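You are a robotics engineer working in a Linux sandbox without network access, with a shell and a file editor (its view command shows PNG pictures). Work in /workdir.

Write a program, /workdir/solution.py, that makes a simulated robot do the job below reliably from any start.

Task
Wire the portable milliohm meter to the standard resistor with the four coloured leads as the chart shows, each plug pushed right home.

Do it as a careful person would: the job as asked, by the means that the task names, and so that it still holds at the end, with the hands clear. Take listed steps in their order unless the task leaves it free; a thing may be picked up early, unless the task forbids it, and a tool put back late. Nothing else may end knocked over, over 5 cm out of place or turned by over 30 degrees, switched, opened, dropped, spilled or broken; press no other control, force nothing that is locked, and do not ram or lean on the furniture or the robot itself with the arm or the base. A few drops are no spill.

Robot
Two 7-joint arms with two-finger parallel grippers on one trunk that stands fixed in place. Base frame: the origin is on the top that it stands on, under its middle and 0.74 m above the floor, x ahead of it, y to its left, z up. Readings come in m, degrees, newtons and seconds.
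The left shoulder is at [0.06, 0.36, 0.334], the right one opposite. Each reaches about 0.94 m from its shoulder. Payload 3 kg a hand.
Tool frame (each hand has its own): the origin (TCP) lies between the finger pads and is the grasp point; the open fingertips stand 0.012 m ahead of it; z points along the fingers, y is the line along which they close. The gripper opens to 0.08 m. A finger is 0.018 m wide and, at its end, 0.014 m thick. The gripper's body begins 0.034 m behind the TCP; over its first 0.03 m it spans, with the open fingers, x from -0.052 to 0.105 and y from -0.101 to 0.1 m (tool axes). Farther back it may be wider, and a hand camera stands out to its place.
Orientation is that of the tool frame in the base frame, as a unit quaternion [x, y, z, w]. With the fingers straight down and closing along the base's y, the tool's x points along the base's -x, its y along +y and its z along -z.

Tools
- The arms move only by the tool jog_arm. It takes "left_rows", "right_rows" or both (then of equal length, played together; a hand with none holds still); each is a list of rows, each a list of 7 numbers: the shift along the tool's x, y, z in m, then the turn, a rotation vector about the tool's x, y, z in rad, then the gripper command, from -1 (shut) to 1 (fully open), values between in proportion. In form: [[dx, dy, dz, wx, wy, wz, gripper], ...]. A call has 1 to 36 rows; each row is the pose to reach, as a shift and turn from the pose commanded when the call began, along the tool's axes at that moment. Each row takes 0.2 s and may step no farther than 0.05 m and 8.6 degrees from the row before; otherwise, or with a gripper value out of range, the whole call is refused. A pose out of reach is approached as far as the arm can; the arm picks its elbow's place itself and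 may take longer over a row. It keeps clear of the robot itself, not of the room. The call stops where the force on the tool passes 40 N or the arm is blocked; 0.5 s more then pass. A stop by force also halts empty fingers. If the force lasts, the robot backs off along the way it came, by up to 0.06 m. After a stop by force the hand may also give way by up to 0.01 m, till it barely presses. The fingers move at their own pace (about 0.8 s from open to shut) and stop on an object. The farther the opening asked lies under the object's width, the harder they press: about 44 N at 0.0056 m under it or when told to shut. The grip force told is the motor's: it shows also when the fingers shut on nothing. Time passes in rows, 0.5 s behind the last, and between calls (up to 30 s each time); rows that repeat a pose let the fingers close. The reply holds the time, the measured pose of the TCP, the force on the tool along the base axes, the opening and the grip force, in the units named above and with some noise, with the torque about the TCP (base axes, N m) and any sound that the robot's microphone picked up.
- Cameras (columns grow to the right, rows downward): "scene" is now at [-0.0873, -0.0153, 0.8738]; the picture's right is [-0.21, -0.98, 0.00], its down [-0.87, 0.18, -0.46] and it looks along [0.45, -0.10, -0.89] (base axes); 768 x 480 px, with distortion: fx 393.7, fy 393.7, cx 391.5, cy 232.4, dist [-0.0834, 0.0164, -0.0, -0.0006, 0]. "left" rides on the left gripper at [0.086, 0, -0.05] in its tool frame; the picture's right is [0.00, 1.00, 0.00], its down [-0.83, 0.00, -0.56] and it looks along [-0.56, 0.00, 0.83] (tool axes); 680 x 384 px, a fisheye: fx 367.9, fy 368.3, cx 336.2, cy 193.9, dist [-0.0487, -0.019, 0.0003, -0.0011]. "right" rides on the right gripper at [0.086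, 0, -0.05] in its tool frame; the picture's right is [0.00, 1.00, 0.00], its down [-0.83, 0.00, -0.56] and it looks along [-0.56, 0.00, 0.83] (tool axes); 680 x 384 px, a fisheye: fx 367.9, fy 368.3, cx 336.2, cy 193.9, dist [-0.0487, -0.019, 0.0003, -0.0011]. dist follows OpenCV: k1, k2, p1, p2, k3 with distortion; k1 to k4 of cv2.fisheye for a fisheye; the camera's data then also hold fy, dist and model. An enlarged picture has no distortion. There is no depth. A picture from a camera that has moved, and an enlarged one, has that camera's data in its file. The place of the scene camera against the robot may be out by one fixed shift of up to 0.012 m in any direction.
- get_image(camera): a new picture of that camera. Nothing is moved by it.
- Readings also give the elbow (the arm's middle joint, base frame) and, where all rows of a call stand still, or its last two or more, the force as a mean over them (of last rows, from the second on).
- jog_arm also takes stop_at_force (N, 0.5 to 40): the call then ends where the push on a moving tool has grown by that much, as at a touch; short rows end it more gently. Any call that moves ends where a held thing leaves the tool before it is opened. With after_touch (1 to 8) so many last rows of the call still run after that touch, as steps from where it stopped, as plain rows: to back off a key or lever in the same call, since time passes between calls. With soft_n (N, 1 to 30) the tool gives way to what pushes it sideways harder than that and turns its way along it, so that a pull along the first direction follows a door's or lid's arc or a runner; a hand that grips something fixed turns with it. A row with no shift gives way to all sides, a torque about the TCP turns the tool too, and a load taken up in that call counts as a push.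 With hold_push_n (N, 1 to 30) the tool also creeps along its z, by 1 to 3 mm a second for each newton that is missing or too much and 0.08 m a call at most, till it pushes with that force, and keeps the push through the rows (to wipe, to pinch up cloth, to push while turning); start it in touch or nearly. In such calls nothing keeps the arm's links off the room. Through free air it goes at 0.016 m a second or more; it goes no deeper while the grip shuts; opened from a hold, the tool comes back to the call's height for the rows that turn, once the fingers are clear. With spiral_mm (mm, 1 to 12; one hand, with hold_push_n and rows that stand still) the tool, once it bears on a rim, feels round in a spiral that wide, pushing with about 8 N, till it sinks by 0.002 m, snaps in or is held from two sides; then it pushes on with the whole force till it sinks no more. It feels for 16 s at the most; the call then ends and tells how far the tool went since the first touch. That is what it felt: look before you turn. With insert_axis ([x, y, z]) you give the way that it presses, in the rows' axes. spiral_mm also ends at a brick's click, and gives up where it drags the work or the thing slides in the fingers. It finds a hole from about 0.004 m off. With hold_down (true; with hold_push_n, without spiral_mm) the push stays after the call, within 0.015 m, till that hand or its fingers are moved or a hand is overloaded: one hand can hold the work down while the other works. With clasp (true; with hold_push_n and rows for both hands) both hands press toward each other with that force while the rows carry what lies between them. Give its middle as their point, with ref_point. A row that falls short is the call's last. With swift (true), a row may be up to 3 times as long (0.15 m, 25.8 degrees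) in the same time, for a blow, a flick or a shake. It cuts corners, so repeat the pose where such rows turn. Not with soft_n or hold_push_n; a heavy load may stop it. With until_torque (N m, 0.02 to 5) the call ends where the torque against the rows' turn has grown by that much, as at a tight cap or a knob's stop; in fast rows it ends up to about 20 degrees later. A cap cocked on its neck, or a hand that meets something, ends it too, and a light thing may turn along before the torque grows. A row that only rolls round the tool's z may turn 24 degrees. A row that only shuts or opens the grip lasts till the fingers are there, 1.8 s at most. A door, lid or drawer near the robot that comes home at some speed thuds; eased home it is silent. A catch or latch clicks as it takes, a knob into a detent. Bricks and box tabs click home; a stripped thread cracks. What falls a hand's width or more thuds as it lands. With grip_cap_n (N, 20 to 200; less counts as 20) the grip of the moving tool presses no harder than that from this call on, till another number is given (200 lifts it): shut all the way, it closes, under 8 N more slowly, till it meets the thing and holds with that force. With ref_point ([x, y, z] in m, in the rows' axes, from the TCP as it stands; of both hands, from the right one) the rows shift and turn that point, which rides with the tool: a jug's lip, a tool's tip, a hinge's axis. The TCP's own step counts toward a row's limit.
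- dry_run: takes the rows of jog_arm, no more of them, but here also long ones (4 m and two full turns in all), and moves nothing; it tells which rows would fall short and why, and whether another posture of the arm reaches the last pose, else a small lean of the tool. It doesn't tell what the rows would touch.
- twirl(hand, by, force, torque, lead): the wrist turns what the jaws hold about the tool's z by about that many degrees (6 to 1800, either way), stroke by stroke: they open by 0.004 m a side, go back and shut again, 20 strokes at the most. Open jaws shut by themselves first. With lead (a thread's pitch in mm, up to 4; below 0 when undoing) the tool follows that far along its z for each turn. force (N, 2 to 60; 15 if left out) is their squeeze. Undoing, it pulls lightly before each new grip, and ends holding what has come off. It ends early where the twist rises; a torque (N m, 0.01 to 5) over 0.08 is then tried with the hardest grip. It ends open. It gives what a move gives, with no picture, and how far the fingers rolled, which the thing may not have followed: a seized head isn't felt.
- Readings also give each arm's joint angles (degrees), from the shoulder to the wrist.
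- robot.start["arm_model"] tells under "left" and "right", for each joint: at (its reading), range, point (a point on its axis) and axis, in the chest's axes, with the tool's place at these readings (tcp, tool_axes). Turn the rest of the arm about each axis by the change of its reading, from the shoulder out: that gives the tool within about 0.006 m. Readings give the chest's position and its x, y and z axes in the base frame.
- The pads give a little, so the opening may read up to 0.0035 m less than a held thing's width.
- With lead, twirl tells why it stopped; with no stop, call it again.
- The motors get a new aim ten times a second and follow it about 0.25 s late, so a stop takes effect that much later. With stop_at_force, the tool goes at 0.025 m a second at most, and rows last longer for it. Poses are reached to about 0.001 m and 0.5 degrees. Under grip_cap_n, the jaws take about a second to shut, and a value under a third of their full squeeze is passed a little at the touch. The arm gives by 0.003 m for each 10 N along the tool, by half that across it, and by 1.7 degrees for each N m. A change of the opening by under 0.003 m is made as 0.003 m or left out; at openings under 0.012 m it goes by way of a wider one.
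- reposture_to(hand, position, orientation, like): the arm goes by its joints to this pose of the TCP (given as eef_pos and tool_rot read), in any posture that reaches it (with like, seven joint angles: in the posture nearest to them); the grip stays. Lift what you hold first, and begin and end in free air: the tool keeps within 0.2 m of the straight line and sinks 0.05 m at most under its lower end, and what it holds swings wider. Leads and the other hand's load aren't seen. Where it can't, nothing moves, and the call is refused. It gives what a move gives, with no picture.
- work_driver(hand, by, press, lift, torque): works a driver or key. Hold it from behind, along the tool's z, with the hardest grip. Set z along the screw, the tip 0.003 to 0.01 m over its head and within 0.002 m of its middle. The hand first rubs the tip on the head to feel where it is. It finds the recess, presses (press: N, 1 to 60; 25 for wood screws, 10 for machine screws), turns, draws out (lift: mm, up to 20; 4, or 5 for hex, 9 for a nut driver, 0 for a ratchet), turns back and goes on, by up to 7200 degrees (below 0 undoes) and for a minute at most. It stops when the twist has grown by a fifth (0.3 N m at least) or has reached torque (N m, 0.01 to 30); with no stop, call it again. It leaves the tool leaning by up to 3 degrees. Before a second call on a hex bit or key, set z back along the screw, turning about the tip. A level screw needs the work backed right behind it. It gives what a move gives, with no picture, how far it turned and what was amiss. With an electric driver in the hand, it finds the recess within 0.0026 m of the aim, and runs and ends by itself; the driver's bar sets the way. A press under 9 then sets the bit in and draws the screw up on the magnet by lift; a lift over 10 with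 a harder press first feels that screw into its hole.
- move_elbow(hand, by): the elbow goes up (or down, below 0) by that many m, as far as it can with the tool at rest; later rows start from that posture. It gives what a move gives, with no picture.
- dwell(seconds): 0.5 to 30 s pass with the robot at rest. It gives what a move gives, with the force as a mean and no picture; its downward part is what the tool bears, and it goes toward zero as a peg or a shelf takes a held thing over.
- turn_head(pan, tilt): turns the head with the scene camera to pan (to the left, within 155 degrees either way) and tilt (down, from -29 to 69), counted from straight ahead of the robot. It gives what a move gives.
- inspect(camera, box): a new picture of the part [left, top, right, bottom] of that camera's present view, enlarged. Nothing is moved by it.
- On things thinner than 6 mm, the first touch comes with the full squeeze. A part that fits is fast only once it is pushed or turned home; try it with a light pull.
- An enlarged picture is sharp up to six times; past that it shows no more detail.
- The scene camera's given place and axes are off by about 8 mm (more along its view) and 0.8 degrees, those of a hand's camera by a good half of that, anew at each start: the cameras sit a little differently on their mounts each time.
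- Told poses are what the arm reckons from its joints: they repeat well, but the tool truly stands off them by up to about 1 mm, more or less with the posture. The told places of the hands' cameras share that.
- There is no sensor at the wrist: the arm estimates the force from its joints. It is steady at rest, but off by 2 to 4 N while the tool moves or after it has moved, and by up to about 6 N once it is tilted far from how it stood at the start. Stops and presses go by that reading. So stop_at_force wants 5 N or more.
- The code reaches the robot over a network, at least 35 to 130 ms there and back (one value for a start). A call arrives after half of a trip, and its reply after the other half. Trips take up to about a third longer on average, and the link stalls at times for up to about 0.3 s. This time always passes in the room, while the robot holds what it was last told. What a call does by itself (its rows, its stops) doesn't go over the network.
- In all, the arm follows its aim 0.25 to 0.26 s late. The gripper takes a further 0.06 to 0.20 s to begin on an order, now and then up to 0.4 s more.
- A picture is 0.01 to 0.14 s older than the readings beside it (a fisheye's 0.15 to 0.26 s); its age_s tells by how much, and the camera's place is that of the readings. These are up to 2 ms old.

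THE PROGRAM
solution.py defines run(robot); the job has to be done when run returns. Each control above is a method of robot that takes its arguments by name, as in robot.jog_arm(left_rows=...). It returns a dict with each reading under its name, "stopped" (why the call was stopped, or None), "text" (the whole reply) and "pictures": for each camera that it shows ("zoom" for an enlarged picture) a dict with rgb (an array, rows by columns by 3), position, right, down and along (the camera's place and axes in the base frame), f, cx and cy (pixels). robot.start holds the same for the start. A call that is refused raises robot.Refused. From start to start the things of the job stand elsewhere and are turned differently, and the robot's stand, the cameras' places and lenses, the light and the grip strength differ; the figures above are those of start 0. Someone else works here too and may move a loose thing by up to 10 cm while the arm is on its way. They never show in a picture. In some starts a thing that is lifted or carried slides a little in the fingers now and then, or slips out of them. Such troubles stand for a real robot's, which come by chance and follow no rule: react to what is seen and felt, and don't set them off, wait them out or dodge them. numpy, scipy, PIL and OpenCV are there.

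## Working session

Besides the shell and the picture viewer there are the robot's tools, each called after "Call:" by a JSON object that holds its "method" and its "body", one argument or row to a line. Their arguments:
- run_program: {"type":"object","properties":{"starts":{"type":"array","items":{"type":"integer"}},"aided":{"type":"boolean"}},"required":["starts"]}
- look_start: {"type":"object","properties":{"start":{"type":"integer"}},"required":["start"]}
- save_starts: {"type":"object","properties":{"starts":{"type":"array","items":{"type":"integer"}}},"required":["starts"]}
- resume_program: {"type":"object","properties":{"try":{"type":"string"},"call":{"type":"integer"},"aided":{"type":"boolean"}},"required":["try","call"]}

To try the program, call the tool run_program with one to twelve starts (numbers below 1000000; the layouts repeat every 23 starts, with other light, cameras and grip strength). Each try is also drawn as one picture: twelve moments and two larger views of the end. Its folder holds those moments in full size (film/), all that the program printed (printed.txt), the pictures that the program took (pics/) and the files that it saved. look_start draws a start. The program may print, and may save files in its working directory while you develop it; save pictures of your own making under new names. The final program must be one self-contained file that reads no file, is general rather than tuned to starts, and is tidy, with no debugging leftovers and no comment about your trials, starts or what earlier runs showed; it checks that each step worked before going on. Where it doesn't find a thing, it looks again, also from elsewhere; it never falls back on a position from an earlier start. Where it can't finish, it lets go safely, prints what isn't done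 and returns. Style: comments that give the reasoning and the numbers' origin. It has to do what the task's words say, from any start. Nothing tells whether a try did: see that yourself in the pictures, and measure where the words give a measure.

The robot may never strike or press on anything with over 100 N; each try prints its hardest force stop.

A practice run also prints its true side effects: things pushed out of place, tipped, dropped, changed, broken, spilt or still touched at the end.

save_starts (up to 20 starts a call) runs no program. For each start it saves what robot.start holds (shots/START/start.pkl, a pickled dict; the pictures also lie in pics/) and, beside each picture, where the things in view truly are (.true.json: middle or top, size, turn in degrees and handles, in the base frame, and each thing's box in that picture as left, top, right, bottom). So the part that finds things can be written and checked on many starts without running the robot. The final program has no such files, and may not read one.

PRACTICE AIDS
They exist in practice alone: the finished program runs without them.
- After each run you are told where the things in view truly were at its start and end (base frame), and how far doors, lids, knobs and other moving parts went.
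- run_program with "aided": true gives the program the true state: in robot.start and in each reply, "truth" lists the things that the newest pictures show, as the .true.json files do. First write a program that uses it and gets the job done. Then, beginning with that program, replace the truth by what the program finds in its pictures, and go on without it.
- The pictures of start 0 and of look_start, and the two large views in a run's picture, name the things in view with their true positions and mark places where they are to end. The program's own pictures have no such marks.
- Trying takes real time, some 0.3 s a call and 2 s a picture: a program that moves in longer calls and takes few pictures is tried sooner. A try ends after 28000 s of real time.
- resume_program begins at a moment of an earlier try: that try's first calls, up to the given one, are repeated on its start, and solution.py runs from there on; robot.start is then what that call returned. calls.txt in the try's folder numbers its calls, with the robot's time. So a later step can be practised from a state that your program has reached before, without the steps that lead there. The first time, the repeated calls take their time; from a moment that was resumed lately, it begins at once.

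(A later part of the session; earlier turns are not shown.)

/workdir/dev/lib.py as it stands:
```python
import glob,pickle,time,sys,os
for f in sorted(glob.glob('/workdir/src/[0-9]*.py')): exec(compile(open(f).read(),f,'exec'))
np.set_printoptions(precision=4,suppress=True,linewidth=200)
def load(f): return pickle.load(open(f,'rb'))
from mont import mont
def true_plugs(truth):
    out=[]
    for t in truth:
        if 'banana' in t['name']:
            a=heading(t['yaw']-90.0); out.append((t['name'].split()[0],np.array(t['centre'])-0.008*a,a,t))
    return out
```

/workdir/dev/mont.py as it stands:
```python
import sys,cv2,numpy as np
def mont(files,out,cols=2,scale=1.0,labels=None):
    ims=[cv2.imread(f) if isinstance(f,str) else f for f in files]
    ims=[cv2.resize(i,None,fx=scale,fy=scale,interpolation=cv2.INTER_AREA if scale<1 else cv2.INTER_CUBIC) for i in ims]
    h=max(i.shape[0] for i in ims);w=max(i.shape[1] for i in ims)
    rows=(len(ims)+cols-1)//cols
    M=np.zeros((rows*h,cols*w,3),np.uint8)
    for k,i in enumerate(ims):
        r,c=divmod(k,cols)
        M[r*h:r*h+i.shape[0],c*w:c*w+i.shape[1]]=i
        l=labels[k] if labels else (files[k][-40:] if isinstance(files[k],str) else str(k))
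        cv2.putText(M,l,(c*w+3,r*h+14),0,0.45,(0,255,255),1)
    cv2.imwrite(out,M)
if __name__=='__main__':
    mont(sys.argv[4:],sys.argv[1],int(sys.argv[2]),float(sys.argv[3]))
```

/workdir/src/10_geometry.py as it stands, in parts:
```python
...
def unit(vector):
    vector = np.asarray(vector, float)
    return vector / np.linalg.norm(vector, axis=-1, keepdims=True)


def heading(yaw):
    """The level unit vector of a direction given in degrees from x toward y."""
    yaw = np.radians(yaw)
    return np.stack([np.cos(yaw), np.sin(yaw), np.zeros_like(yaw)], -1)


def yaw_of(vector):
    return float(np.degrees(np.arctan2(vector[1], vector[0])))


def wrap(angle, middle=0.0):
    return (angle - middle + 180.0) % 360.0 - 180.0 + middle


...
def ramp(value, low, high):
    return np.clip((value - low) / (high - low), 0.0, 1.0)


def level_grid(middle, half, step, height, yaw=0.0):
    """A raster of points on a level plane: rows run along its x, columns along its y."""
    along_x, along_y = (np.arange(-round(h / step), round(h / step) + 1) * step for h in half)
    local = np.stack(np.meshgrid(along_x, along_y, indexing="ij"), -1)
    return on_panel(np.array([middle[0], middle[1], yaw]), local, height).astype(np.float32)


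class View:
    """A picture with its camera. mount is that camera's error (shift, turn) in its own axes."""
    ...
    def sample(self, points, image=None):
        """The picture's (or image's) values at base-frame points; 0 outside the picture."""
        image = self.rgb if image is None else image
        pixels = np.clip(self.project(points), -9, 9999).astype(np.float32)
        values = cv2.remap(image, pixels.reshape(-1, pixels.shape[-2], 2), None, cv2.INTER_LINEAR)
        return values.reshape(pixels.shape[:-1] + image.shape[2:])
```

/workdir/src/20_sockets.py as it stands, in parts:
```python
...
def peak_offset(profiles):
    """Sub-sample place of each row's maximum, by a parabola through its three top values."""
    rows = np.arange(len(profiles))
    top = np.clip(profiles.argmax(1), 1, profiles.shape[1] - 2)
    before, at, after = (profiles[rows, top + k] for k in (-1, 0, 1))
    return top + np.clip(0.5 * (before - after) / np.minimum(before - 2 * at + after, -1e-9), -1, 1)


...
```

```bash
cd /workdir/src; cat > 30_plugs.py <<'E'


# ---------------------------------------------------------------------------- plugs

# A plug (m): a square body with rounded edges, the pin ahead of it, a boot and the cord behind.
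BODY_HALF_LENGTH = 0.015
BODY_HALF_WIDTH = 0.006
BODY_ROUNDING = 0.002
PIN_LENGTH = 0.016
PIN_REACH = BODY_HALF_LENGTH + PIN_LENGTH
CORD_THICKNESS = 0.004


def likeness(rgb, colour):
    """From 0 to 1, how much pixels look like a lead of that colour.

    Each ramp lies between the lead's own values and those of its nearest look-alike: yellow for
    red, the wooden board for yellow, the shaded blue bench for green and black.
    """
    red, green, blue = np.moveaxis(rgb, -1, 0)
    top = np.maximum(np.maximum(red, green), blue) + 3.0
    if colour == "red":
        return ramp((red - np.maximum(green, blue)) / top, 0.25, 0.45)
    if colour == "yellow":
        return ramp((np.minimum(red, green) - blue) / top, 0.30, 0.43)
    if colour == "green":
        return ramp((green - np.maximum(red, blue)) / top, 0.10, 0.26)
    tint = (top - 3.0 - np.minimum(np.minimum(red, green), blue)) / top
    return ramp(tint, 0.42, 0.26) * ramp(top, 140.0, 105.0) * (top > 3.0)


def colour_map(view, colour):
    if colour not in view.colours:
        view.colours[colour] = likeness(cv2.GaussianBlur(view.rgb, (0, 0), 0.6), colour).astype(np.float32)
    return view.colours[colour]


class Plug:
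    """A plug's pose: the middle of its body, and axes (toward the pin, sideways, upward)."""

    def __init__(self, colour, middle, axes, score=0.0):
        self.colour, self.middle, self.axes, self.score = colour, np.asarray(middle, float), axes, score
        self.axis = axes[:, 0]
        self.tip = self.middle + PIN_REACH * self.axis

    def moved(self, change):
        """Shifted along and turned about its own axes."""
        return Plug(self.colour, self.middle + self.axes @ change[:3],
                    self.axes @ Rotation.from_rotvec(change[3:]).as_matrix(), self.score)


def level_axes(axis):
    """Axes with the first along axis and the second level."""
    side = unit(np.cross(UP, axis) + [0.0, 1e-9, 0.0])
    return np.column_stack([axis, side, np.cross(axis, side)])


def stencil(along, across):
    return np.array(list(itertools.product(along, across))) / 1000.0


# Where a plug's colour has to be, and where not, in mm along and across it from the body's middle.
BODY_MARKS = stencil((-13, -9, -4, 0, 4, 9, 13), (-4, 0, 4))
BOOT_MARKS = stencil((-18, -20, -22, -25, -28), (0,))
FLANK_MARKS = stencil((-12, -6, 0, 6, 12), (-11, -8.5, 8.5, 11))
NECK_MARKS = stencil((-20, -24), (-9, -6, 6, 9))
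FRONT_MARKS = stencil((19, 22, 26), (-4, 0, 4))


def plug_score(view, colour, middles, axes):
    """From 0 to 1, how well plugs with these middles and directions match the picture."""
    across = unit(np.cross(axes, middles - view.origin))

    def share(marks):
        points = (middles[:, None] + marks[:, :1] * axes[:, None] + marks[:, 1:] * across[:, None])
        return view.sample(points, colour_map(view, colour)).mean(1)

    clear = (1.0 - share(FLANK_MARKS)) * (1.0 - 0.6 * share(NECK_MARKS)) * (1.0 - 0.7 * share(FRONT_MARKS))
    return share(BODY_MARKS) ** 2 * (0.3 + 0.7 * share(BOOT_MARKS)) * clear


def spot_plugs(view, colour, middle, half, height=BODY_HALF_WIDTH):
    """Plug-shaped blobs within a level window, best first, placed as if they lay at that height."""
    step = 0.0015
    grid = level_grid(middle, half, step, height)
    mask = (view.sample(grid, colour_map(view, colour)) > 0.5).astype(np.uint8)
    depth = cv2.GaussianBlur(cv2.distanceTransform(mask, cv2.DIST_L2, 5), (0, 0), 1.0) * step
    # A cord is 2 mm deep, a plug's body 6 mm, and more where it lies nearer to the camera.
    cores = (depth > 0.0037) & (depth < 0.014) & (depth == cv2.dilate(depth, np.ones((11, 11))))
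    seeds = []
    for seed in grid[cores].astype(float):
        if all(np.linalg.norm(seed - other) > 0.007 for other in seeds):
            seeds.append(seed)
    tries = np.array(list(itertools.product(np.arange(0, 360, 10), np.arange(-12, 13, 3) / 1000.0)))
    axes = heading(tries[:, 0])
    found = []
    for seed in seeds:
        middles = seed + axes * tries[:, 1:]
        scores = plug_score(view, colour, middles, axes)
        best = scores.argmax()
        found.append(Plug(colour, middles[best], level_axes(axes[best]), float(scores[best])))
    plugs = []
    for plug in sorted(found, key=lambda plug: -plug.score):
        if plug.score > 0.3 and all(np.linalg.norm(plug.middle - other.middle) > 0.011 for other in plugs):
            plugs.append(plug)
    return plugs


def outline(plug, view, stations):
    """Points of the body's outline as that view shows it, with their outward directions."""
    sight = unit(plug.middle - view.origin)
    across = unit(np.cross(plug.axis, sight))
    ahead = np.cross(sight, across)
    inner = BODY_HALF_WIDTH - BODY_ROUNDING
    points, normals = [], []
    for normal in (across, -across):
        corner = plug.axes[:, 1:] @ (inner * np.sign(normal @ plug.axes[:, 1:])) + BODY_ROUNDING * normal
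        points += [plug.middle + station * plug.axis + corner for station in stations]
        normals += [normal] * len(stations)
    toward = np.cross(plug.axis, across)
    front = ((BODY_HALF_LENGTH - BODY_ROUNDING) * plug.axis + inner * np.sign(ahead @ toward) * toward
             + BODY_ROUNDING * ahead)
    for offset in (-0.0036, -0.0028, 0.0028, 0.0036):
        points.append(plug.middle + front + offset * across)
        normals.append(ahead)
    return np.array(points), np.array(normals)


def find_edges(view, colour, points, normals, reach):
    """Where the plug's colour ends along each normal, within reach, and how clearly (0 to 1)."""
    step, margin = 0.0002, 6
    offsets = np.arange(-round(reach / step) - margin, round(reach / step) + margin + 1) * step
    colours = view.sample(points[:, None] + normals[:, None] * offsets[:, None])
    alike = cv2.blur(likeness(colours, colour).astype(np.float32), (5, 1))
    ending = alike[:, :-2 * margin] * (1.0 - 0.9 * alike[:, 2 * margin:])
    slope = np.linalg.norm(np.gradient(colours, axis=1), axis=2)[:, margin:-margin]
    top = peak_offset(slope * ending)
    clear = ending[np.arange(len(points)), np.round(top).astype(int)]
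    return points + normals * (offsets[margin] + top * step)[:, None], clear


def edge_misses(view, points, normals, edges):
    """How far (m) outline points lie from the lines of sight to their edges, along the normals."""
    sight = unit(edges - view.origin)
    square = unit(normals - sight * (normals * sight).sum(1, keepdims=True))
    return ((points - edges) * square).sum(1)


def fit_plug(views, plug):
    """Refines a plug's whole pose to its outline in two or more views."""
    stations = np.linspace(-0.012, 0.012, 9)
    # The last value is a swelling of the outline, which blur gives it on all sides alike.
    spread = np.array([0.01, 0.01, 0.01, 0.1, 0.3, 0.3, 0.0005])
    change = np.zeros(7)
    for reach in (0.004, 0.002, 0.0012):
        seen = [find_edges(view, plug.colour, *outline(plug.moved(change[:6]), view, stations), reach)
                for view in views]

        def misses(values):
            trial = plug.moved(values[:6])
            return np.concatenate([
                (edge_misses(view, *outline(trial, view, stations), edges) + values[6]) * clear / 0.0003
                for view, (edges, clear) in zip(views, seen)] + [values / spread])

        change = least_squares(misses, change, loss="soft_l1", x_scale=spread, max_nfev=12).x
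    plug = plug.moved(change[:6])
    plug.score = min(float(plug_score(view, plug.colour, plug.middle[None], plug.axis[None])[0])
                     for view in views)
    return plug


def locate_plug(views, blob):
    """The plug's pose in space from a blob in the first view: the others tell its height and pitch."""
    first = views[0]
    sight = blob.middle - first.origin
    tries = np.array(list(itertools.product(np.arange(0.004, 0.092, 0.002), np.arange(-60, 61, 12))))
    middles = first.origin + sight * ((tries[:, :1] - first.origin[2]) / sight[2])
    # Pitching the plug within its plane of sight leaves its direction in the first picture as it is.
    inward = unit(sight - blob.axis * (sight @ blob.axis))
    pitch = np.radians(tries[:, 1:])
    axes = blob.axis * np.cos(pitch) + inward * np.sin(pitch)
    scores = np.prod([plug_score(view, blob.colour, middles, axes) for view in views], 0)
    best = np.argmax(scores * (1.0 - 0.15 * np.abs(pitch[:, 0])))
    return fit_plug(views, Plug(blob.colour, middles[best], level_axes(axes[best])))
E
cd ../dev; cat > t4.py <<'E'
from lib import *
MO=load('mounts8.pkl')
for s in (1,4,7,9,13,21):
  for h in ('left','right'):
    cols=['red','yellow'] if h=='left' else ['black','green']
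    d=load(f'../runs/008_start{s}/x_{h}_s.pkl'); v=View(d['pic'],MO[s,h]); T=true_plugs(d['truth'])
    t=time.time()
    print(s,h,{c:[round(p.score,2) for p in spot_plugs(v,c,v.origin,(0.25,0.4))] for c in CHART},'%.2f'%(time.time()-t))
    for c in cols:
        v2=View(load(f'../runs/008_start{s}/x_{c}.pkl')['pic'],MO[s,h])
        for b in spot_plugs(v2,c,np.mean([t[1] for t in T if t[0]==c],0),(0.08,0.08)):
            t=time.time();p=locate_plug([v2,v],b)
            tr=min(T,key=lambda t:np.linalg.norm(t[1]-p.middle))
            print('     ',c,'%.2f %.2f'%(b.score,p.score),((p.middle-tr[1])*1000).round(1),'yaw %.1f pitch %.1f roll %.1f'%(wrap(yaw_of(p.axis)-yaw_of(tr[2])),np.degrees(p.axis[2]),np.degrees(p.axes[2,1])),tr[3]['tilt'],'%.2f'%(time.time()-t))
E
python3 t4.py
```

```text
1 left {'red': [0.87, 0.86], 'yellow': [0.86, 0.84], 'green': [], 'black': [0.53, 0.38, 0.32, 0.3]} 0.11
      red 0.99 0.99 [-1.  -0.1 -2.3] yaw 0.1 pitch 3.1 roll 0.6 90 0.05
      red 0.98 0.97 [-1.   1.2 -0.8] yaw 0.2 pitch 3.1 roll -1.4 90 0.05
      yellow 1.00 0.93 [1.8 0.3 7.7] yaw 5.2 pitch 21.5 roll -1.9 90 0.05
      yellow 1.00 0.93 [0.2 0.3 7.8] yaw 0.0 pitch -0.5 roll -5.8 90 0.07
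1 right {'red': [], 'yellow': [], 'green': [0.98, 0.93], 'black': [0.68, 0.66]} 0.07
      black 0.81 0.88 [-4.3  1.1 -9.1] yaw -0.2 pitch -1.4 roll 19.6 90 0.06
      black 0.80 0.85 [-1.9 -1.6 -5.7] yaw 0.3 pitch 1.2 roll 3.0 90 0.04
      green 1.00 0.58 [ -7.   -1.5 -12.4] yaw 0.9 pitch -2.9 roll 6.3 90 0.05
      green 1.00 0.56 [-1.7 -0.6 -1.9] yaw -2.1 pitch 50.7 roll 0.1 90 0.05
4 left {'red': [0.99, 0.98], 'yellow': [0.92, 0.9], 'green': [], 'black': [0.33]} 0.08
      red 1.00 1.00 [-3.3  2.1 -6.2] yaw -0.1 pitch 6.3 roll 1.0 90 0.05
      red 1.00 0.74 [ -6.1  -1.  -12.4] yaw -0.7 pitch 10.3 roll -6.8 90 0.07
      yellow 1.00 0.89 [-6.  -1.4 -8.7] yaw -1.5 pitch 8.4 roll -49.1 90 0.06
      yellow 0.96 0.98 [-3.1  1.  -4.1] yaw -0.5 pitch 3.5 roll 9.6 90 0.05
4 right {'red': [], 'yellow': [], 'green': [1.0, 0.98], 'black': [0.75, 0.74]} 0.07
      black 0.84 0.97 [-2.1 -1.  -6.1] yaw -0.6 pitch 3.8 roll 4.2 90 0.06
      black 0.84 0.82 [-2.8  1.4 -9.9] yaw -2.5 pitch 36.7 roll 1.4 90 0.05
      green 1.00 0.96 [0.5 0.1 2.4] yaw -0.6 pitch -4.1 roll 6.1 89 0.05
      green 1.00 0.99 [-1.1  0.6  1.8] yaw -0.8 pitch 4.9 roll -13.1 89 0.06
7 left {'red': [0.89, 0.6], 'yellow': [0.89, 0.72], 'green': [], 'black': [0.84, 0.37, 0.32, 0.3]} 0.08
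      red 0.96 0.79 [3.6 0.1 4.9] yaw -0.2 pitch 1.4 roll 7.4 90 0.05
      red 0.94 0.76 [4.1 1.8 7.4] yaw 0.2 pitch 6.3 roll -13.0 90 0.06
      yellow 0.92 0.91 [-0.  -0.2  3. ] yaw 0.5 pitch -0.6 roll 1.1 90 0.05
      yellow 0.87 0.88 [ 0.2 -0.4  0.1] yaw -0.3 pitch -1.4 roll 2.1 90 0.05
7 right {'red': [], 'yellow': [], 'green': [0.86, 0.81], 'black': [0.94, 0.71, 0.5]} 0.08
      black 0.90 0.94 [ 1.9 -0.3  6.9] yaw 2.9 pitch -13.6 roll -0.7 90 0.06
      black 0.83 0.83 [-7.  -0.9 -6.5] yaw 9.1 pitch -22.1 roll 4.4 90 0.06
      green 1.00 0.97 [ 0.4 -0.2  1.3] yaw -0.0 pitch 3.0 roll 5.6 90 0.05
      green 0.90 1.00 [-0.7 -0.1 -0.4] yaw 1.6 pitch -2.1 roll -12.5 89 0.06
9 left {'red': [0.94, 0.85], 'yellow': [0.98, 0.77], 'green': [], 'black': []} 0.07
      red 1.00 0.99 [0.4 0.5 0.9] yaw -0.3 pitch -8.2 roll -2.1 88 0.05
      red 0.89 0.91 [0.4 0.1 3.1] yaw 1.6 pitch -18.0 roll -0.5 90 0.05
      yellow 1.00 0.95 [-0.9  1.  -5. ] yaw -0.0 pitch 16.2 roll -3.0 90 0.05
      yellow 1.00 0.99 [-0.6  0.3 -3.2] yaw -1.3 pitch 4.6 roll 2.9 90 0.05
9 right {'red': [], 'yellow': [], 'green': [0.95, 0.89], 'black': [0.86, 0.44, 0.42]} 0.08
      black 0.91 0.89 [1.4 0.3 0.6] yaw -0.0 pitch 1.2 roll 0.3 90 0.05
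      black 0.45 0.39 [1.4 0.  1. ] yaw 0.4 pitch 4.8 roll -3.7 90 0.06
      green 1.00 1.00 [ 0.7 -0.2  0.5] yaw -0.1 pitch -6.9 roll -2.3 90 0.05
      green 0.99 0.99 [ 1.1  0.3 -0.8] yaw -0.1 pitch -0.1 roll -7.2 90 0.05
13 left {'red': [0.9, 0.83], 'yellow': [0.84, 0.81], 'green': [], 'black': []} 0.07
      red 1.00 1.00 [ 0.9  0.3 -1.2] yaw 0.8 pitch -1.7 roll 2.0 90 0.05
      red 1.00 1.00 [ 1.2 -0.2 -1.1] yaw -0.6 pitch 11.5 roll -0.2 90 0.05
      yellow 0.91 0.94 [2.4 0.4 5.3] yaw -0.3 pitch 5.3 roll -2.2 90 0.05
      yellow 0.90 0.96 [1.6 0.4 2.6] yaw -0.6 pitch 1.8 roll 3.6 90 0.05
13 right {'red': [], 'yellow': [], 'green': [0.89, 0.82], 'black': [0.74, 0.71]} 0.07
      black 1.00 0.80 [-0.8 -1.4  0.2] yaw -0.2 pitch -1.4 roll -4.3 90 0.05
      black 0.81 0.71 [-0.2 -0.6  2. ] yaw -0.4 pitch 1.0 roll -15.8 90 0.05
      black 0.33 0.00 [ 90.6 -69.1  -9.6] yaw 177.8 pitch -23.0 roll 2.5 90 0.06
      green 1.00 0.96 [-1.7 -2.3 -1.3] yaw 1.0 pitch -3.7 roll -0.5 90 0.05
      green 1.00 0.95 [-0.5 -1.6 -0.3] yaw 0.1 pitch 2.1 roll 4.3 90 0.07
21 left {'red': [0.99, 0.97], 'yellow': [0.85, 0.8], 'green': [], 'black': [0.66, 0.47, 0.38, 0.32]} 0.10
      red 1.00 0.99 [-3.2 -0.1 -8.7] yaw 0.9 pitch 2.7 roll 3.1 92 0.05
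      red 1.00 0.91 [ -3.   -2.2 -10. ] yaw 0.9 pitch 19.0 roll 1.2 90 0.04
      yellow 1.00 0.88 [-3.4  0.  -3.9] yaw 0.1 pitch 2.4 roll -18.4 90 0.06
      yellow 1.00 0.95 [-2.5  0.8 -2.8] yaw 1.0 pitch -0.5 roll 11.6 90 0.05
21 right {'red': [], 'yellow': [], 'green': [0.88, 0.85], 'black': [0.69, 0.68, 0.43]} 0.10
      black 0.88 0.30 [-1.4  0.9 12.5] yaw 1.0 pitch -50.2 roll 0.7 90 0.06
      black 0.82 0.86 [-0.8 -1.3 -5.1] yaw -1.3 pitch 1.4 roll 2.7 89 0.05
      green 1.00 0.89 [-0.5  0.8 -2.8] yaw -1.1 pitch -5.2 roll -0.1 90 0.05
      green 1.00 0.93 [-0.6 -0.2 -2.5] yaw 0.2 pitch 0.5 roll 5.6 90 0.05
```

```bash
cd /workdir && ls -la . src dev && cat src/10_geometry.py src/20_sockets.py
```

```text
.:
total 40
drwxr-xr-x  8 agent agent 4096 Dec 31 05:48 .
drwxr-xr-x 22 root  root  4096 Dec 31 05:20 ..
drwxr-xr-x  2 agent agent 4096 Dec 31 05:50 dev
drwxr-xr-x  2 agent agent 4096 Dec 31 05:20 pics
drwxr-xr-x 13 agent agent 4096 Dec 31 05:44 runs
drwxr-xr-x 25 agent agent 4096 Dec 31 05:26 shots
-rw-r--r--  1 agent agent 4233 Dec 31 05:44 solution.py
drwxr-xr-x  2 agent agent 4096 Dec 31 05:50 src
drwxr-xr-x  3 agent agent 4096 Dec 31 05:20 start0

dev:
total 72
drwxr-xr-x 2 agent agent 4096 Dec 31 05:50 .
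drwxr-xr-x 8 agent agent 4096 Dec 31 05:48 ..
-rw-r--r-- 1 agent agent 2735 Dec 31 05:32 base0.py
-rw-r--r-- 1 agent agent  625 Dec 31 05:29 cam0.py
-rw-r--r-- 1 agent agent 1222 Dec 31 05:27 e1.py
-rw-r--r-- 1 agent agent 1939 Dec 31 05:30 e2.py
-rw-r--r-- 1 agent agent 1090 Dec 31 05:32 e3.py
-rw-r--r-- 1 agent agent 1187 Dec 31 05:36 e4.py
-rw-r--r-- 1 agent agent 2049 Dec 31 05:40 e5.py
-rw-r--r-- 1 agent agent 1498 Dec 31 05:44 e6.py
-rw-r--r-- 1 agent agent 1270 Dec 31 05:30 kin0.py
-rw-r--r-- 1 agent agent  463 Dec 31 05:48 lib.py
-rw-r--r-- 1 agent agent  788 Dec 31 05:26 mont.py
-rw-r--r-- 1 agent agent 1141 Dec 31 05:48 mounts8.pkl
-rw-r--r-- 1 agent agent  754 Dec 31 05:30 t1.py
-rw-r--r-- 1 agent agent 1298 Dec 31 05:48 t2.py
-rw-r--r-- 1 agent agent 1730 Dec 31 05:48 t3.py
-rw-r--r-- 1 agent agent  934 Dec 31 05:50 t4.py

src:
total 36
drwxr-xr-x 2 agent agent 4096 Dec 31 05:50 .
drwxr-xr-x 8 agent agent 4096 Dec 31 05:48 ..
-rw-r--r-- 1 agent agent 4579 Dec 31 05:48 10_geometry.py
-rw-r--r-- 1 agent agent 5708 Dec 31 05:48 20_sockets.py
-rw-r--r-- 1 agent agent 8663 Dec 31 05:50 30_plugs.py
import itertools

import cv2
import numpy as np
from scipy.optimize import least_squares
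from scipy.spatial.transform import Rotation

UP = np.array([0.0, 0.0, 1.0])

# The chart: lead colour -> (socket of the meter, socket of the resistor).
CHART = {"red": ("I+", "C1"), "yellow": ("U+", "P1"), "green": ("U-", "P2"), "black": ("I-", "C2")}

# Sizes of the parts (m), measured in enlarged pictures. A panel's frame has its origin in the
# panel's middle, x toward the top of its lettering and y to the reader's left.
PANEL_HEIGHT = 0.068
BOARD_HEIGHT = 0.012
PANEL_HALF = {"meter": (0.070, 0.105), "resistor": (0.070, 0.075)}
SOCKETS = {
    "I+": ("meter", "red", (-0.035, 0.0675)),
    "U+": ("meter", "yellow", (-0.035, 0.0225)),
    "U-": ("meter", "green", (-0.035, -0.0225)),
    "I-": ("meter", "black", (-0.035, -0.0675)),
    "C1": ("resistor", "brass", (0.030, 0.040)),
    "P1": ("resistor", "brass", (-0.028, 0.040)),
    "C2": ("resistor", "brass", (0.030, -0.040)),
    "P2": ("resistor", "brass", (-0.028, -0.040)),
}
COLLAR_RADIUS = 0.0093
COLLAR_HEIGHT = PANEL_HEIGHT + 0.0004


# ---------------------------------------------------------------------------- geometry

def unit(vector):
    vector = np.asarray(vector, float)
    return vector / np.linalg.norm(vector, axis=-1, keepdims=True)


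def heading(yaw):
    """The level unit vector of a direction given in degrees from x toward y."""
    yaw = np.radians(yaw)
    return np.stack([np.cos(yaw), np.sin(yaw), np.zeros_like(yaw)], -1)


def yaw_of(vector):
    return float(np.degrees(np.arctan2(vector[1], vector[0])))


def wrap(angle, middle=0.0):
    return (angle - middle + 180.0) % 360.0 - 180.0 + middle


def turn2d(yaw):
    cos, sin, _ = heading(yaw)
    return np.array([[cos, -sin], [sin, cos]])


def on_panel(pose, local, height=COLLAR_HEIGHT):
    """Base-frame points of panel-frame points, for a panel at pose (x, y, yaw)."""
    flat = np.asarray(local) @ turn2d(pose[2]).T + pose[:2]
    return np.concatenate([flat, np.full(flat.shape[:-1] + (1,), height)], -1)


def ramp(value, low, high):
    return np.clip((value - low) / (high - low), 0.0, 1.0)


def level_grid(middle, half, step, height, yaw=0.0):
    """A raster of points on a level plane: rows run along its x, columns along its y."""
    along_x, along_y = (np.arange(-round(h / step), round(h / step) + 1) * step for h in half)
    local = np.stack(np.meshgrid(along_x, along_y, indexing="ij"), -1)
    return on_panel(np.array([middle[0], middle[1], yaw]), local, height).astype(np.float32)


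class View:
    """A picture with its camera. mount is that camera's error (shift, turn) in its own axes."""

    def __init__(self, picture, mount=np.zeros(6)):
        self.picture = picture
        self.rgb = np.asarray(picture["rgb"], np.float32)
        told = np.column_stack([picture["right"], picture["down"], picture["along"]])
        self.origin = np.asarray(picture["position"]) + told @ mount[:3]
        self.axes = told @ Rotation.from_rotvec(mount[3:]).as_matrix()
        self.focal = np.array([picture["f"], picture.get("fy", picture["f"])])
        self.centre = np.array([picture["cx"], picture["cy"]])
        self.size = np.array(self.rgb.shape[1::-1])
        self.colours = {}

    def project(self, points):
        local = (np.asarray(points) - self.origin) @ self.axes
        flat = local[..., :2] / np.maximum(local[..., 2:], 1e-4)
        model, dist = self.picture.get("model"), self.picture.get("dist")
        if dist is not None:
            radius = np.maximum(np.hypot(flat[..., :1], flat[..., 1:]), 1e-9)
            if model == "fisheye":
                angle = np.arctan(radius)
                flat = flat * (angle / radius * np.polyval([*dist[::-1], 1.0], angle * angle))
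            else:
                # The tangential terms come to less than a pixel.
                flat = flat * np.polyval([dist[4], dist[1], dist[0], 1.0], radius * radius)
        return flat * self.focal + self.centre

    def shows(self, points, margin=2):
        pixels = self.project(points)
        return np.all((pixels > margin) & (pixels < self.size - 1 - margin), -1)

    def sample(self, points, image=None):
        """The picture's (or image's) values at base-frame points; 0 outside the picture."""
        image = self.rgb if image is None else image
        pixels = np.clip(self.project(points), -9, 9999).astype(np.float32)
        values = cv2.remap(image, pixels.reshape(-1, pixels.shape[-2], 2), None, cv2.INTER_LINEAR)
        return values.reshape(pixels.shape[:-1] + image.shape[2:])


# ---------------------------------------------------------------------------- sockets

def peak_offset(profiles):
    """Sub-sample place of each row's maximum, by a parabola through its three top values."""
    rows = np.arange(len(profiles))
    top = np.clip(profiles.argmax(1), 1, profiles.shape[1] - 2)
    before, at, after = (profiles[rows, top + k] for k in (-1, 0, 1))
    return top + np.clip(0.5 * (before - after) / np.minimum(before - 2 * at + after, -1e-9), -1, 1)


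def fit_collar(view, guess):
    """Fits a circle to a collar's outer edge. Gives its middle and the share of the edge seen."""
    spokes = heading(np.arange(0.0, 360.0, 7.5))
    step = 0.0002
    radii = COLLAR_RADIUS + np.arange(-12, 13) * step
    middle = np.array([guess[0], guess[1], COLLAR_HEIGHT])
    for _ in range(2):
        colours = view.sample(middle + spokes[:, None] * radii[:, None])
        contrast = unit(np.median(colours[:, -1] - colours[:, 0], 0) + 1e-6)
        edge = (peak_offset(np.gradient(colours @ contrast, axis=1)) - 12) * step
        terms = np.column_stack([spokes[:, :2], np.ones(len(spokes))])
        weight = np.ones(len(spokes))
        for _ in range(6):
            fit = np.linalg.lstsq(terms * weight[:, None], edge * weight, rcond=None)[0]
            miss = np.abs(edge - terms @ fit)
            weight = 1.0 / (1.0 + (miss / 0.0004) ** 2)
        middle[:2] += fit[:2]
    return middle, float(np.mean(miss < 0.0005)) * (abs(fit[2]) < 0.001)


def collar_kind(ring, panel):
    """Names a collar from its colour against that of the panel round it."""
    red, green, blue = ring / (panel + 1.0)
    if red + green > 2.7 or (red > 1.25 * blue and green > 1.1 * blue and blue > 0.85):
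        return "brass"
    if red > 1.3 * green:
        return "red"
    if green > 1.15 * red:
        return "green"
    return "yellow" if green > 1.15 * blue else "black"


def find_collars(view, middle, half):
    """All free socket collars within a level window, as (middle, kind)."""
    step = 0.001
    grid = level_grid(middle, half, step, COLLAR_HEIGHT)
    plan = view.sample(grid)
    radius = np.hypot(*np.mgrid[-14:15, -14:15]) * step
    zones = []
    # A collar is an even ring from 5 to 9.3 mm, on an even panel, round a middle of another colour.
    for inner, outer in ((0.0, 0.004), (0.006, 0.0083), (0.0108, 0.0128)):
        kernel = ((radius >= inner) & (radius <= outer)).astype(np.float32)
        kernel /= kernel.sum()
        mean = cv2.filter2D(plan, -1, kernel)
        zones.append((mean, (cv2.filter2D(plan * plan, -1, kernel) - mean * mean).sum(2)))
    (core, _), (ring, ring_spread), (panel, panel_spread) = zones
    contrast = np.minimum(((ring - panel) ** 2).sum(2), 6.0 * ((ring - core) ** 2).sum(2))
    score = contrast / (ring_spread + panel_spread + 100.0)
    collars = []
    for row, col in np.argwhere((score > 1.2) & (score == cv2.dilate(score, np.ones((15, 15))))):
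        place, seen = fit_collar(view, grid[row, col])
        if seen > 0.7:
            collars.append((place, collar_kind(ring[row, col], panel[row, col])))
    return collars


def match_panel(view, collars, panel):
    """The pose of a panel all of whose four sockets are among the collars, or None."""
    names = [name for name in SOCKETS if SOCKETS[name][0] == panel]
    layout = np.array([SOCKETS[name][2] for name in names])
    poses = []
    for (first, _), (last, _) in itertools.permutations(collars, 2):
        yaw = wrap(yaw_of(last - first) - yaw_of(layout[-1] - layout[0]))
        pose = np.array([*((first + last)[:2] - turn2d(yaw) @ (layout[0] + layout[-1])) / 2, yaw])
        nearest = [min(collars, key=lambda collar: np.linalg.norm(collar[0] - place))
                   for place in on_panel(pose, layout)]
        misses = np.linalg.norm([place for place, _ in nearest] - on_panel(pose, layout), axis=1)
        # Glare may bleach one collar's colour.
        alike = sum(kind == SOCKETS[name][1] for (_, kind), name in zip(nearest, names))
        if misses.max() < 0.005 and alike >= 3:
            poses.append(pose)

    def lettering(pose):
        # The resistor's sockets fit both ways round; each label stands 20 mm above its socket.
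        labels = on_panel(pose, layout + (0.020, 0.0))
        return sum(view.sample(level_grid(label, (0.007, 0.010), 0.001, PANEL_HEIGHT, pose[2])).std()
                   for label in labels)

    return max(poses, key=lettering, default=None)


def calibrate(sightings, panels):
    """Solves for a hand camera's mounting error and the panels' poses from (picture, socket, pixel).

    The sockets stand still while the hand turns over them, so what seems to move is that error.
    """
    def unpack(values):
        return values[:6], dict(zip(panels, values[6:].reshape(-1, 3)))

    def misses(values):
        mount, poses = unpack(values)
        # Priors as the maker gives them (3 mm and 0.3 degrees an axis); a sighting is good to
        # 0.5 mm, as the arm's own reckoning is.
        out = [mount[:3] / 0.003, mount[3:] / 0.005]
        for picture, names, pixels in sightings:
            view = View({**picture, "rgb": np.zeros((1, 1, 3))}, mount)
            places = np.array([on_panel(poses[SOCKETS[n][0]], SOCKETS[n][2]) for n in names])
            metres = np.linalg.norm(places - view.origin, axis=1, keepdims=True) / view.focal
            out.append(((view.project(places) - pixels) * metres / 0.0005).ravel())
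        return np.concatenate(out)

    start = np.concatenate([np.zeros(6), *panels.values()])
    fit = least_squares(misses, start, loss="soft_l1", f_scale=2.0, x_scale="jac")
    return (*unpack(fit.x), 0.0005 * float(np.sqrt(np.mean(fit.fun[6:] ** 2))))
```

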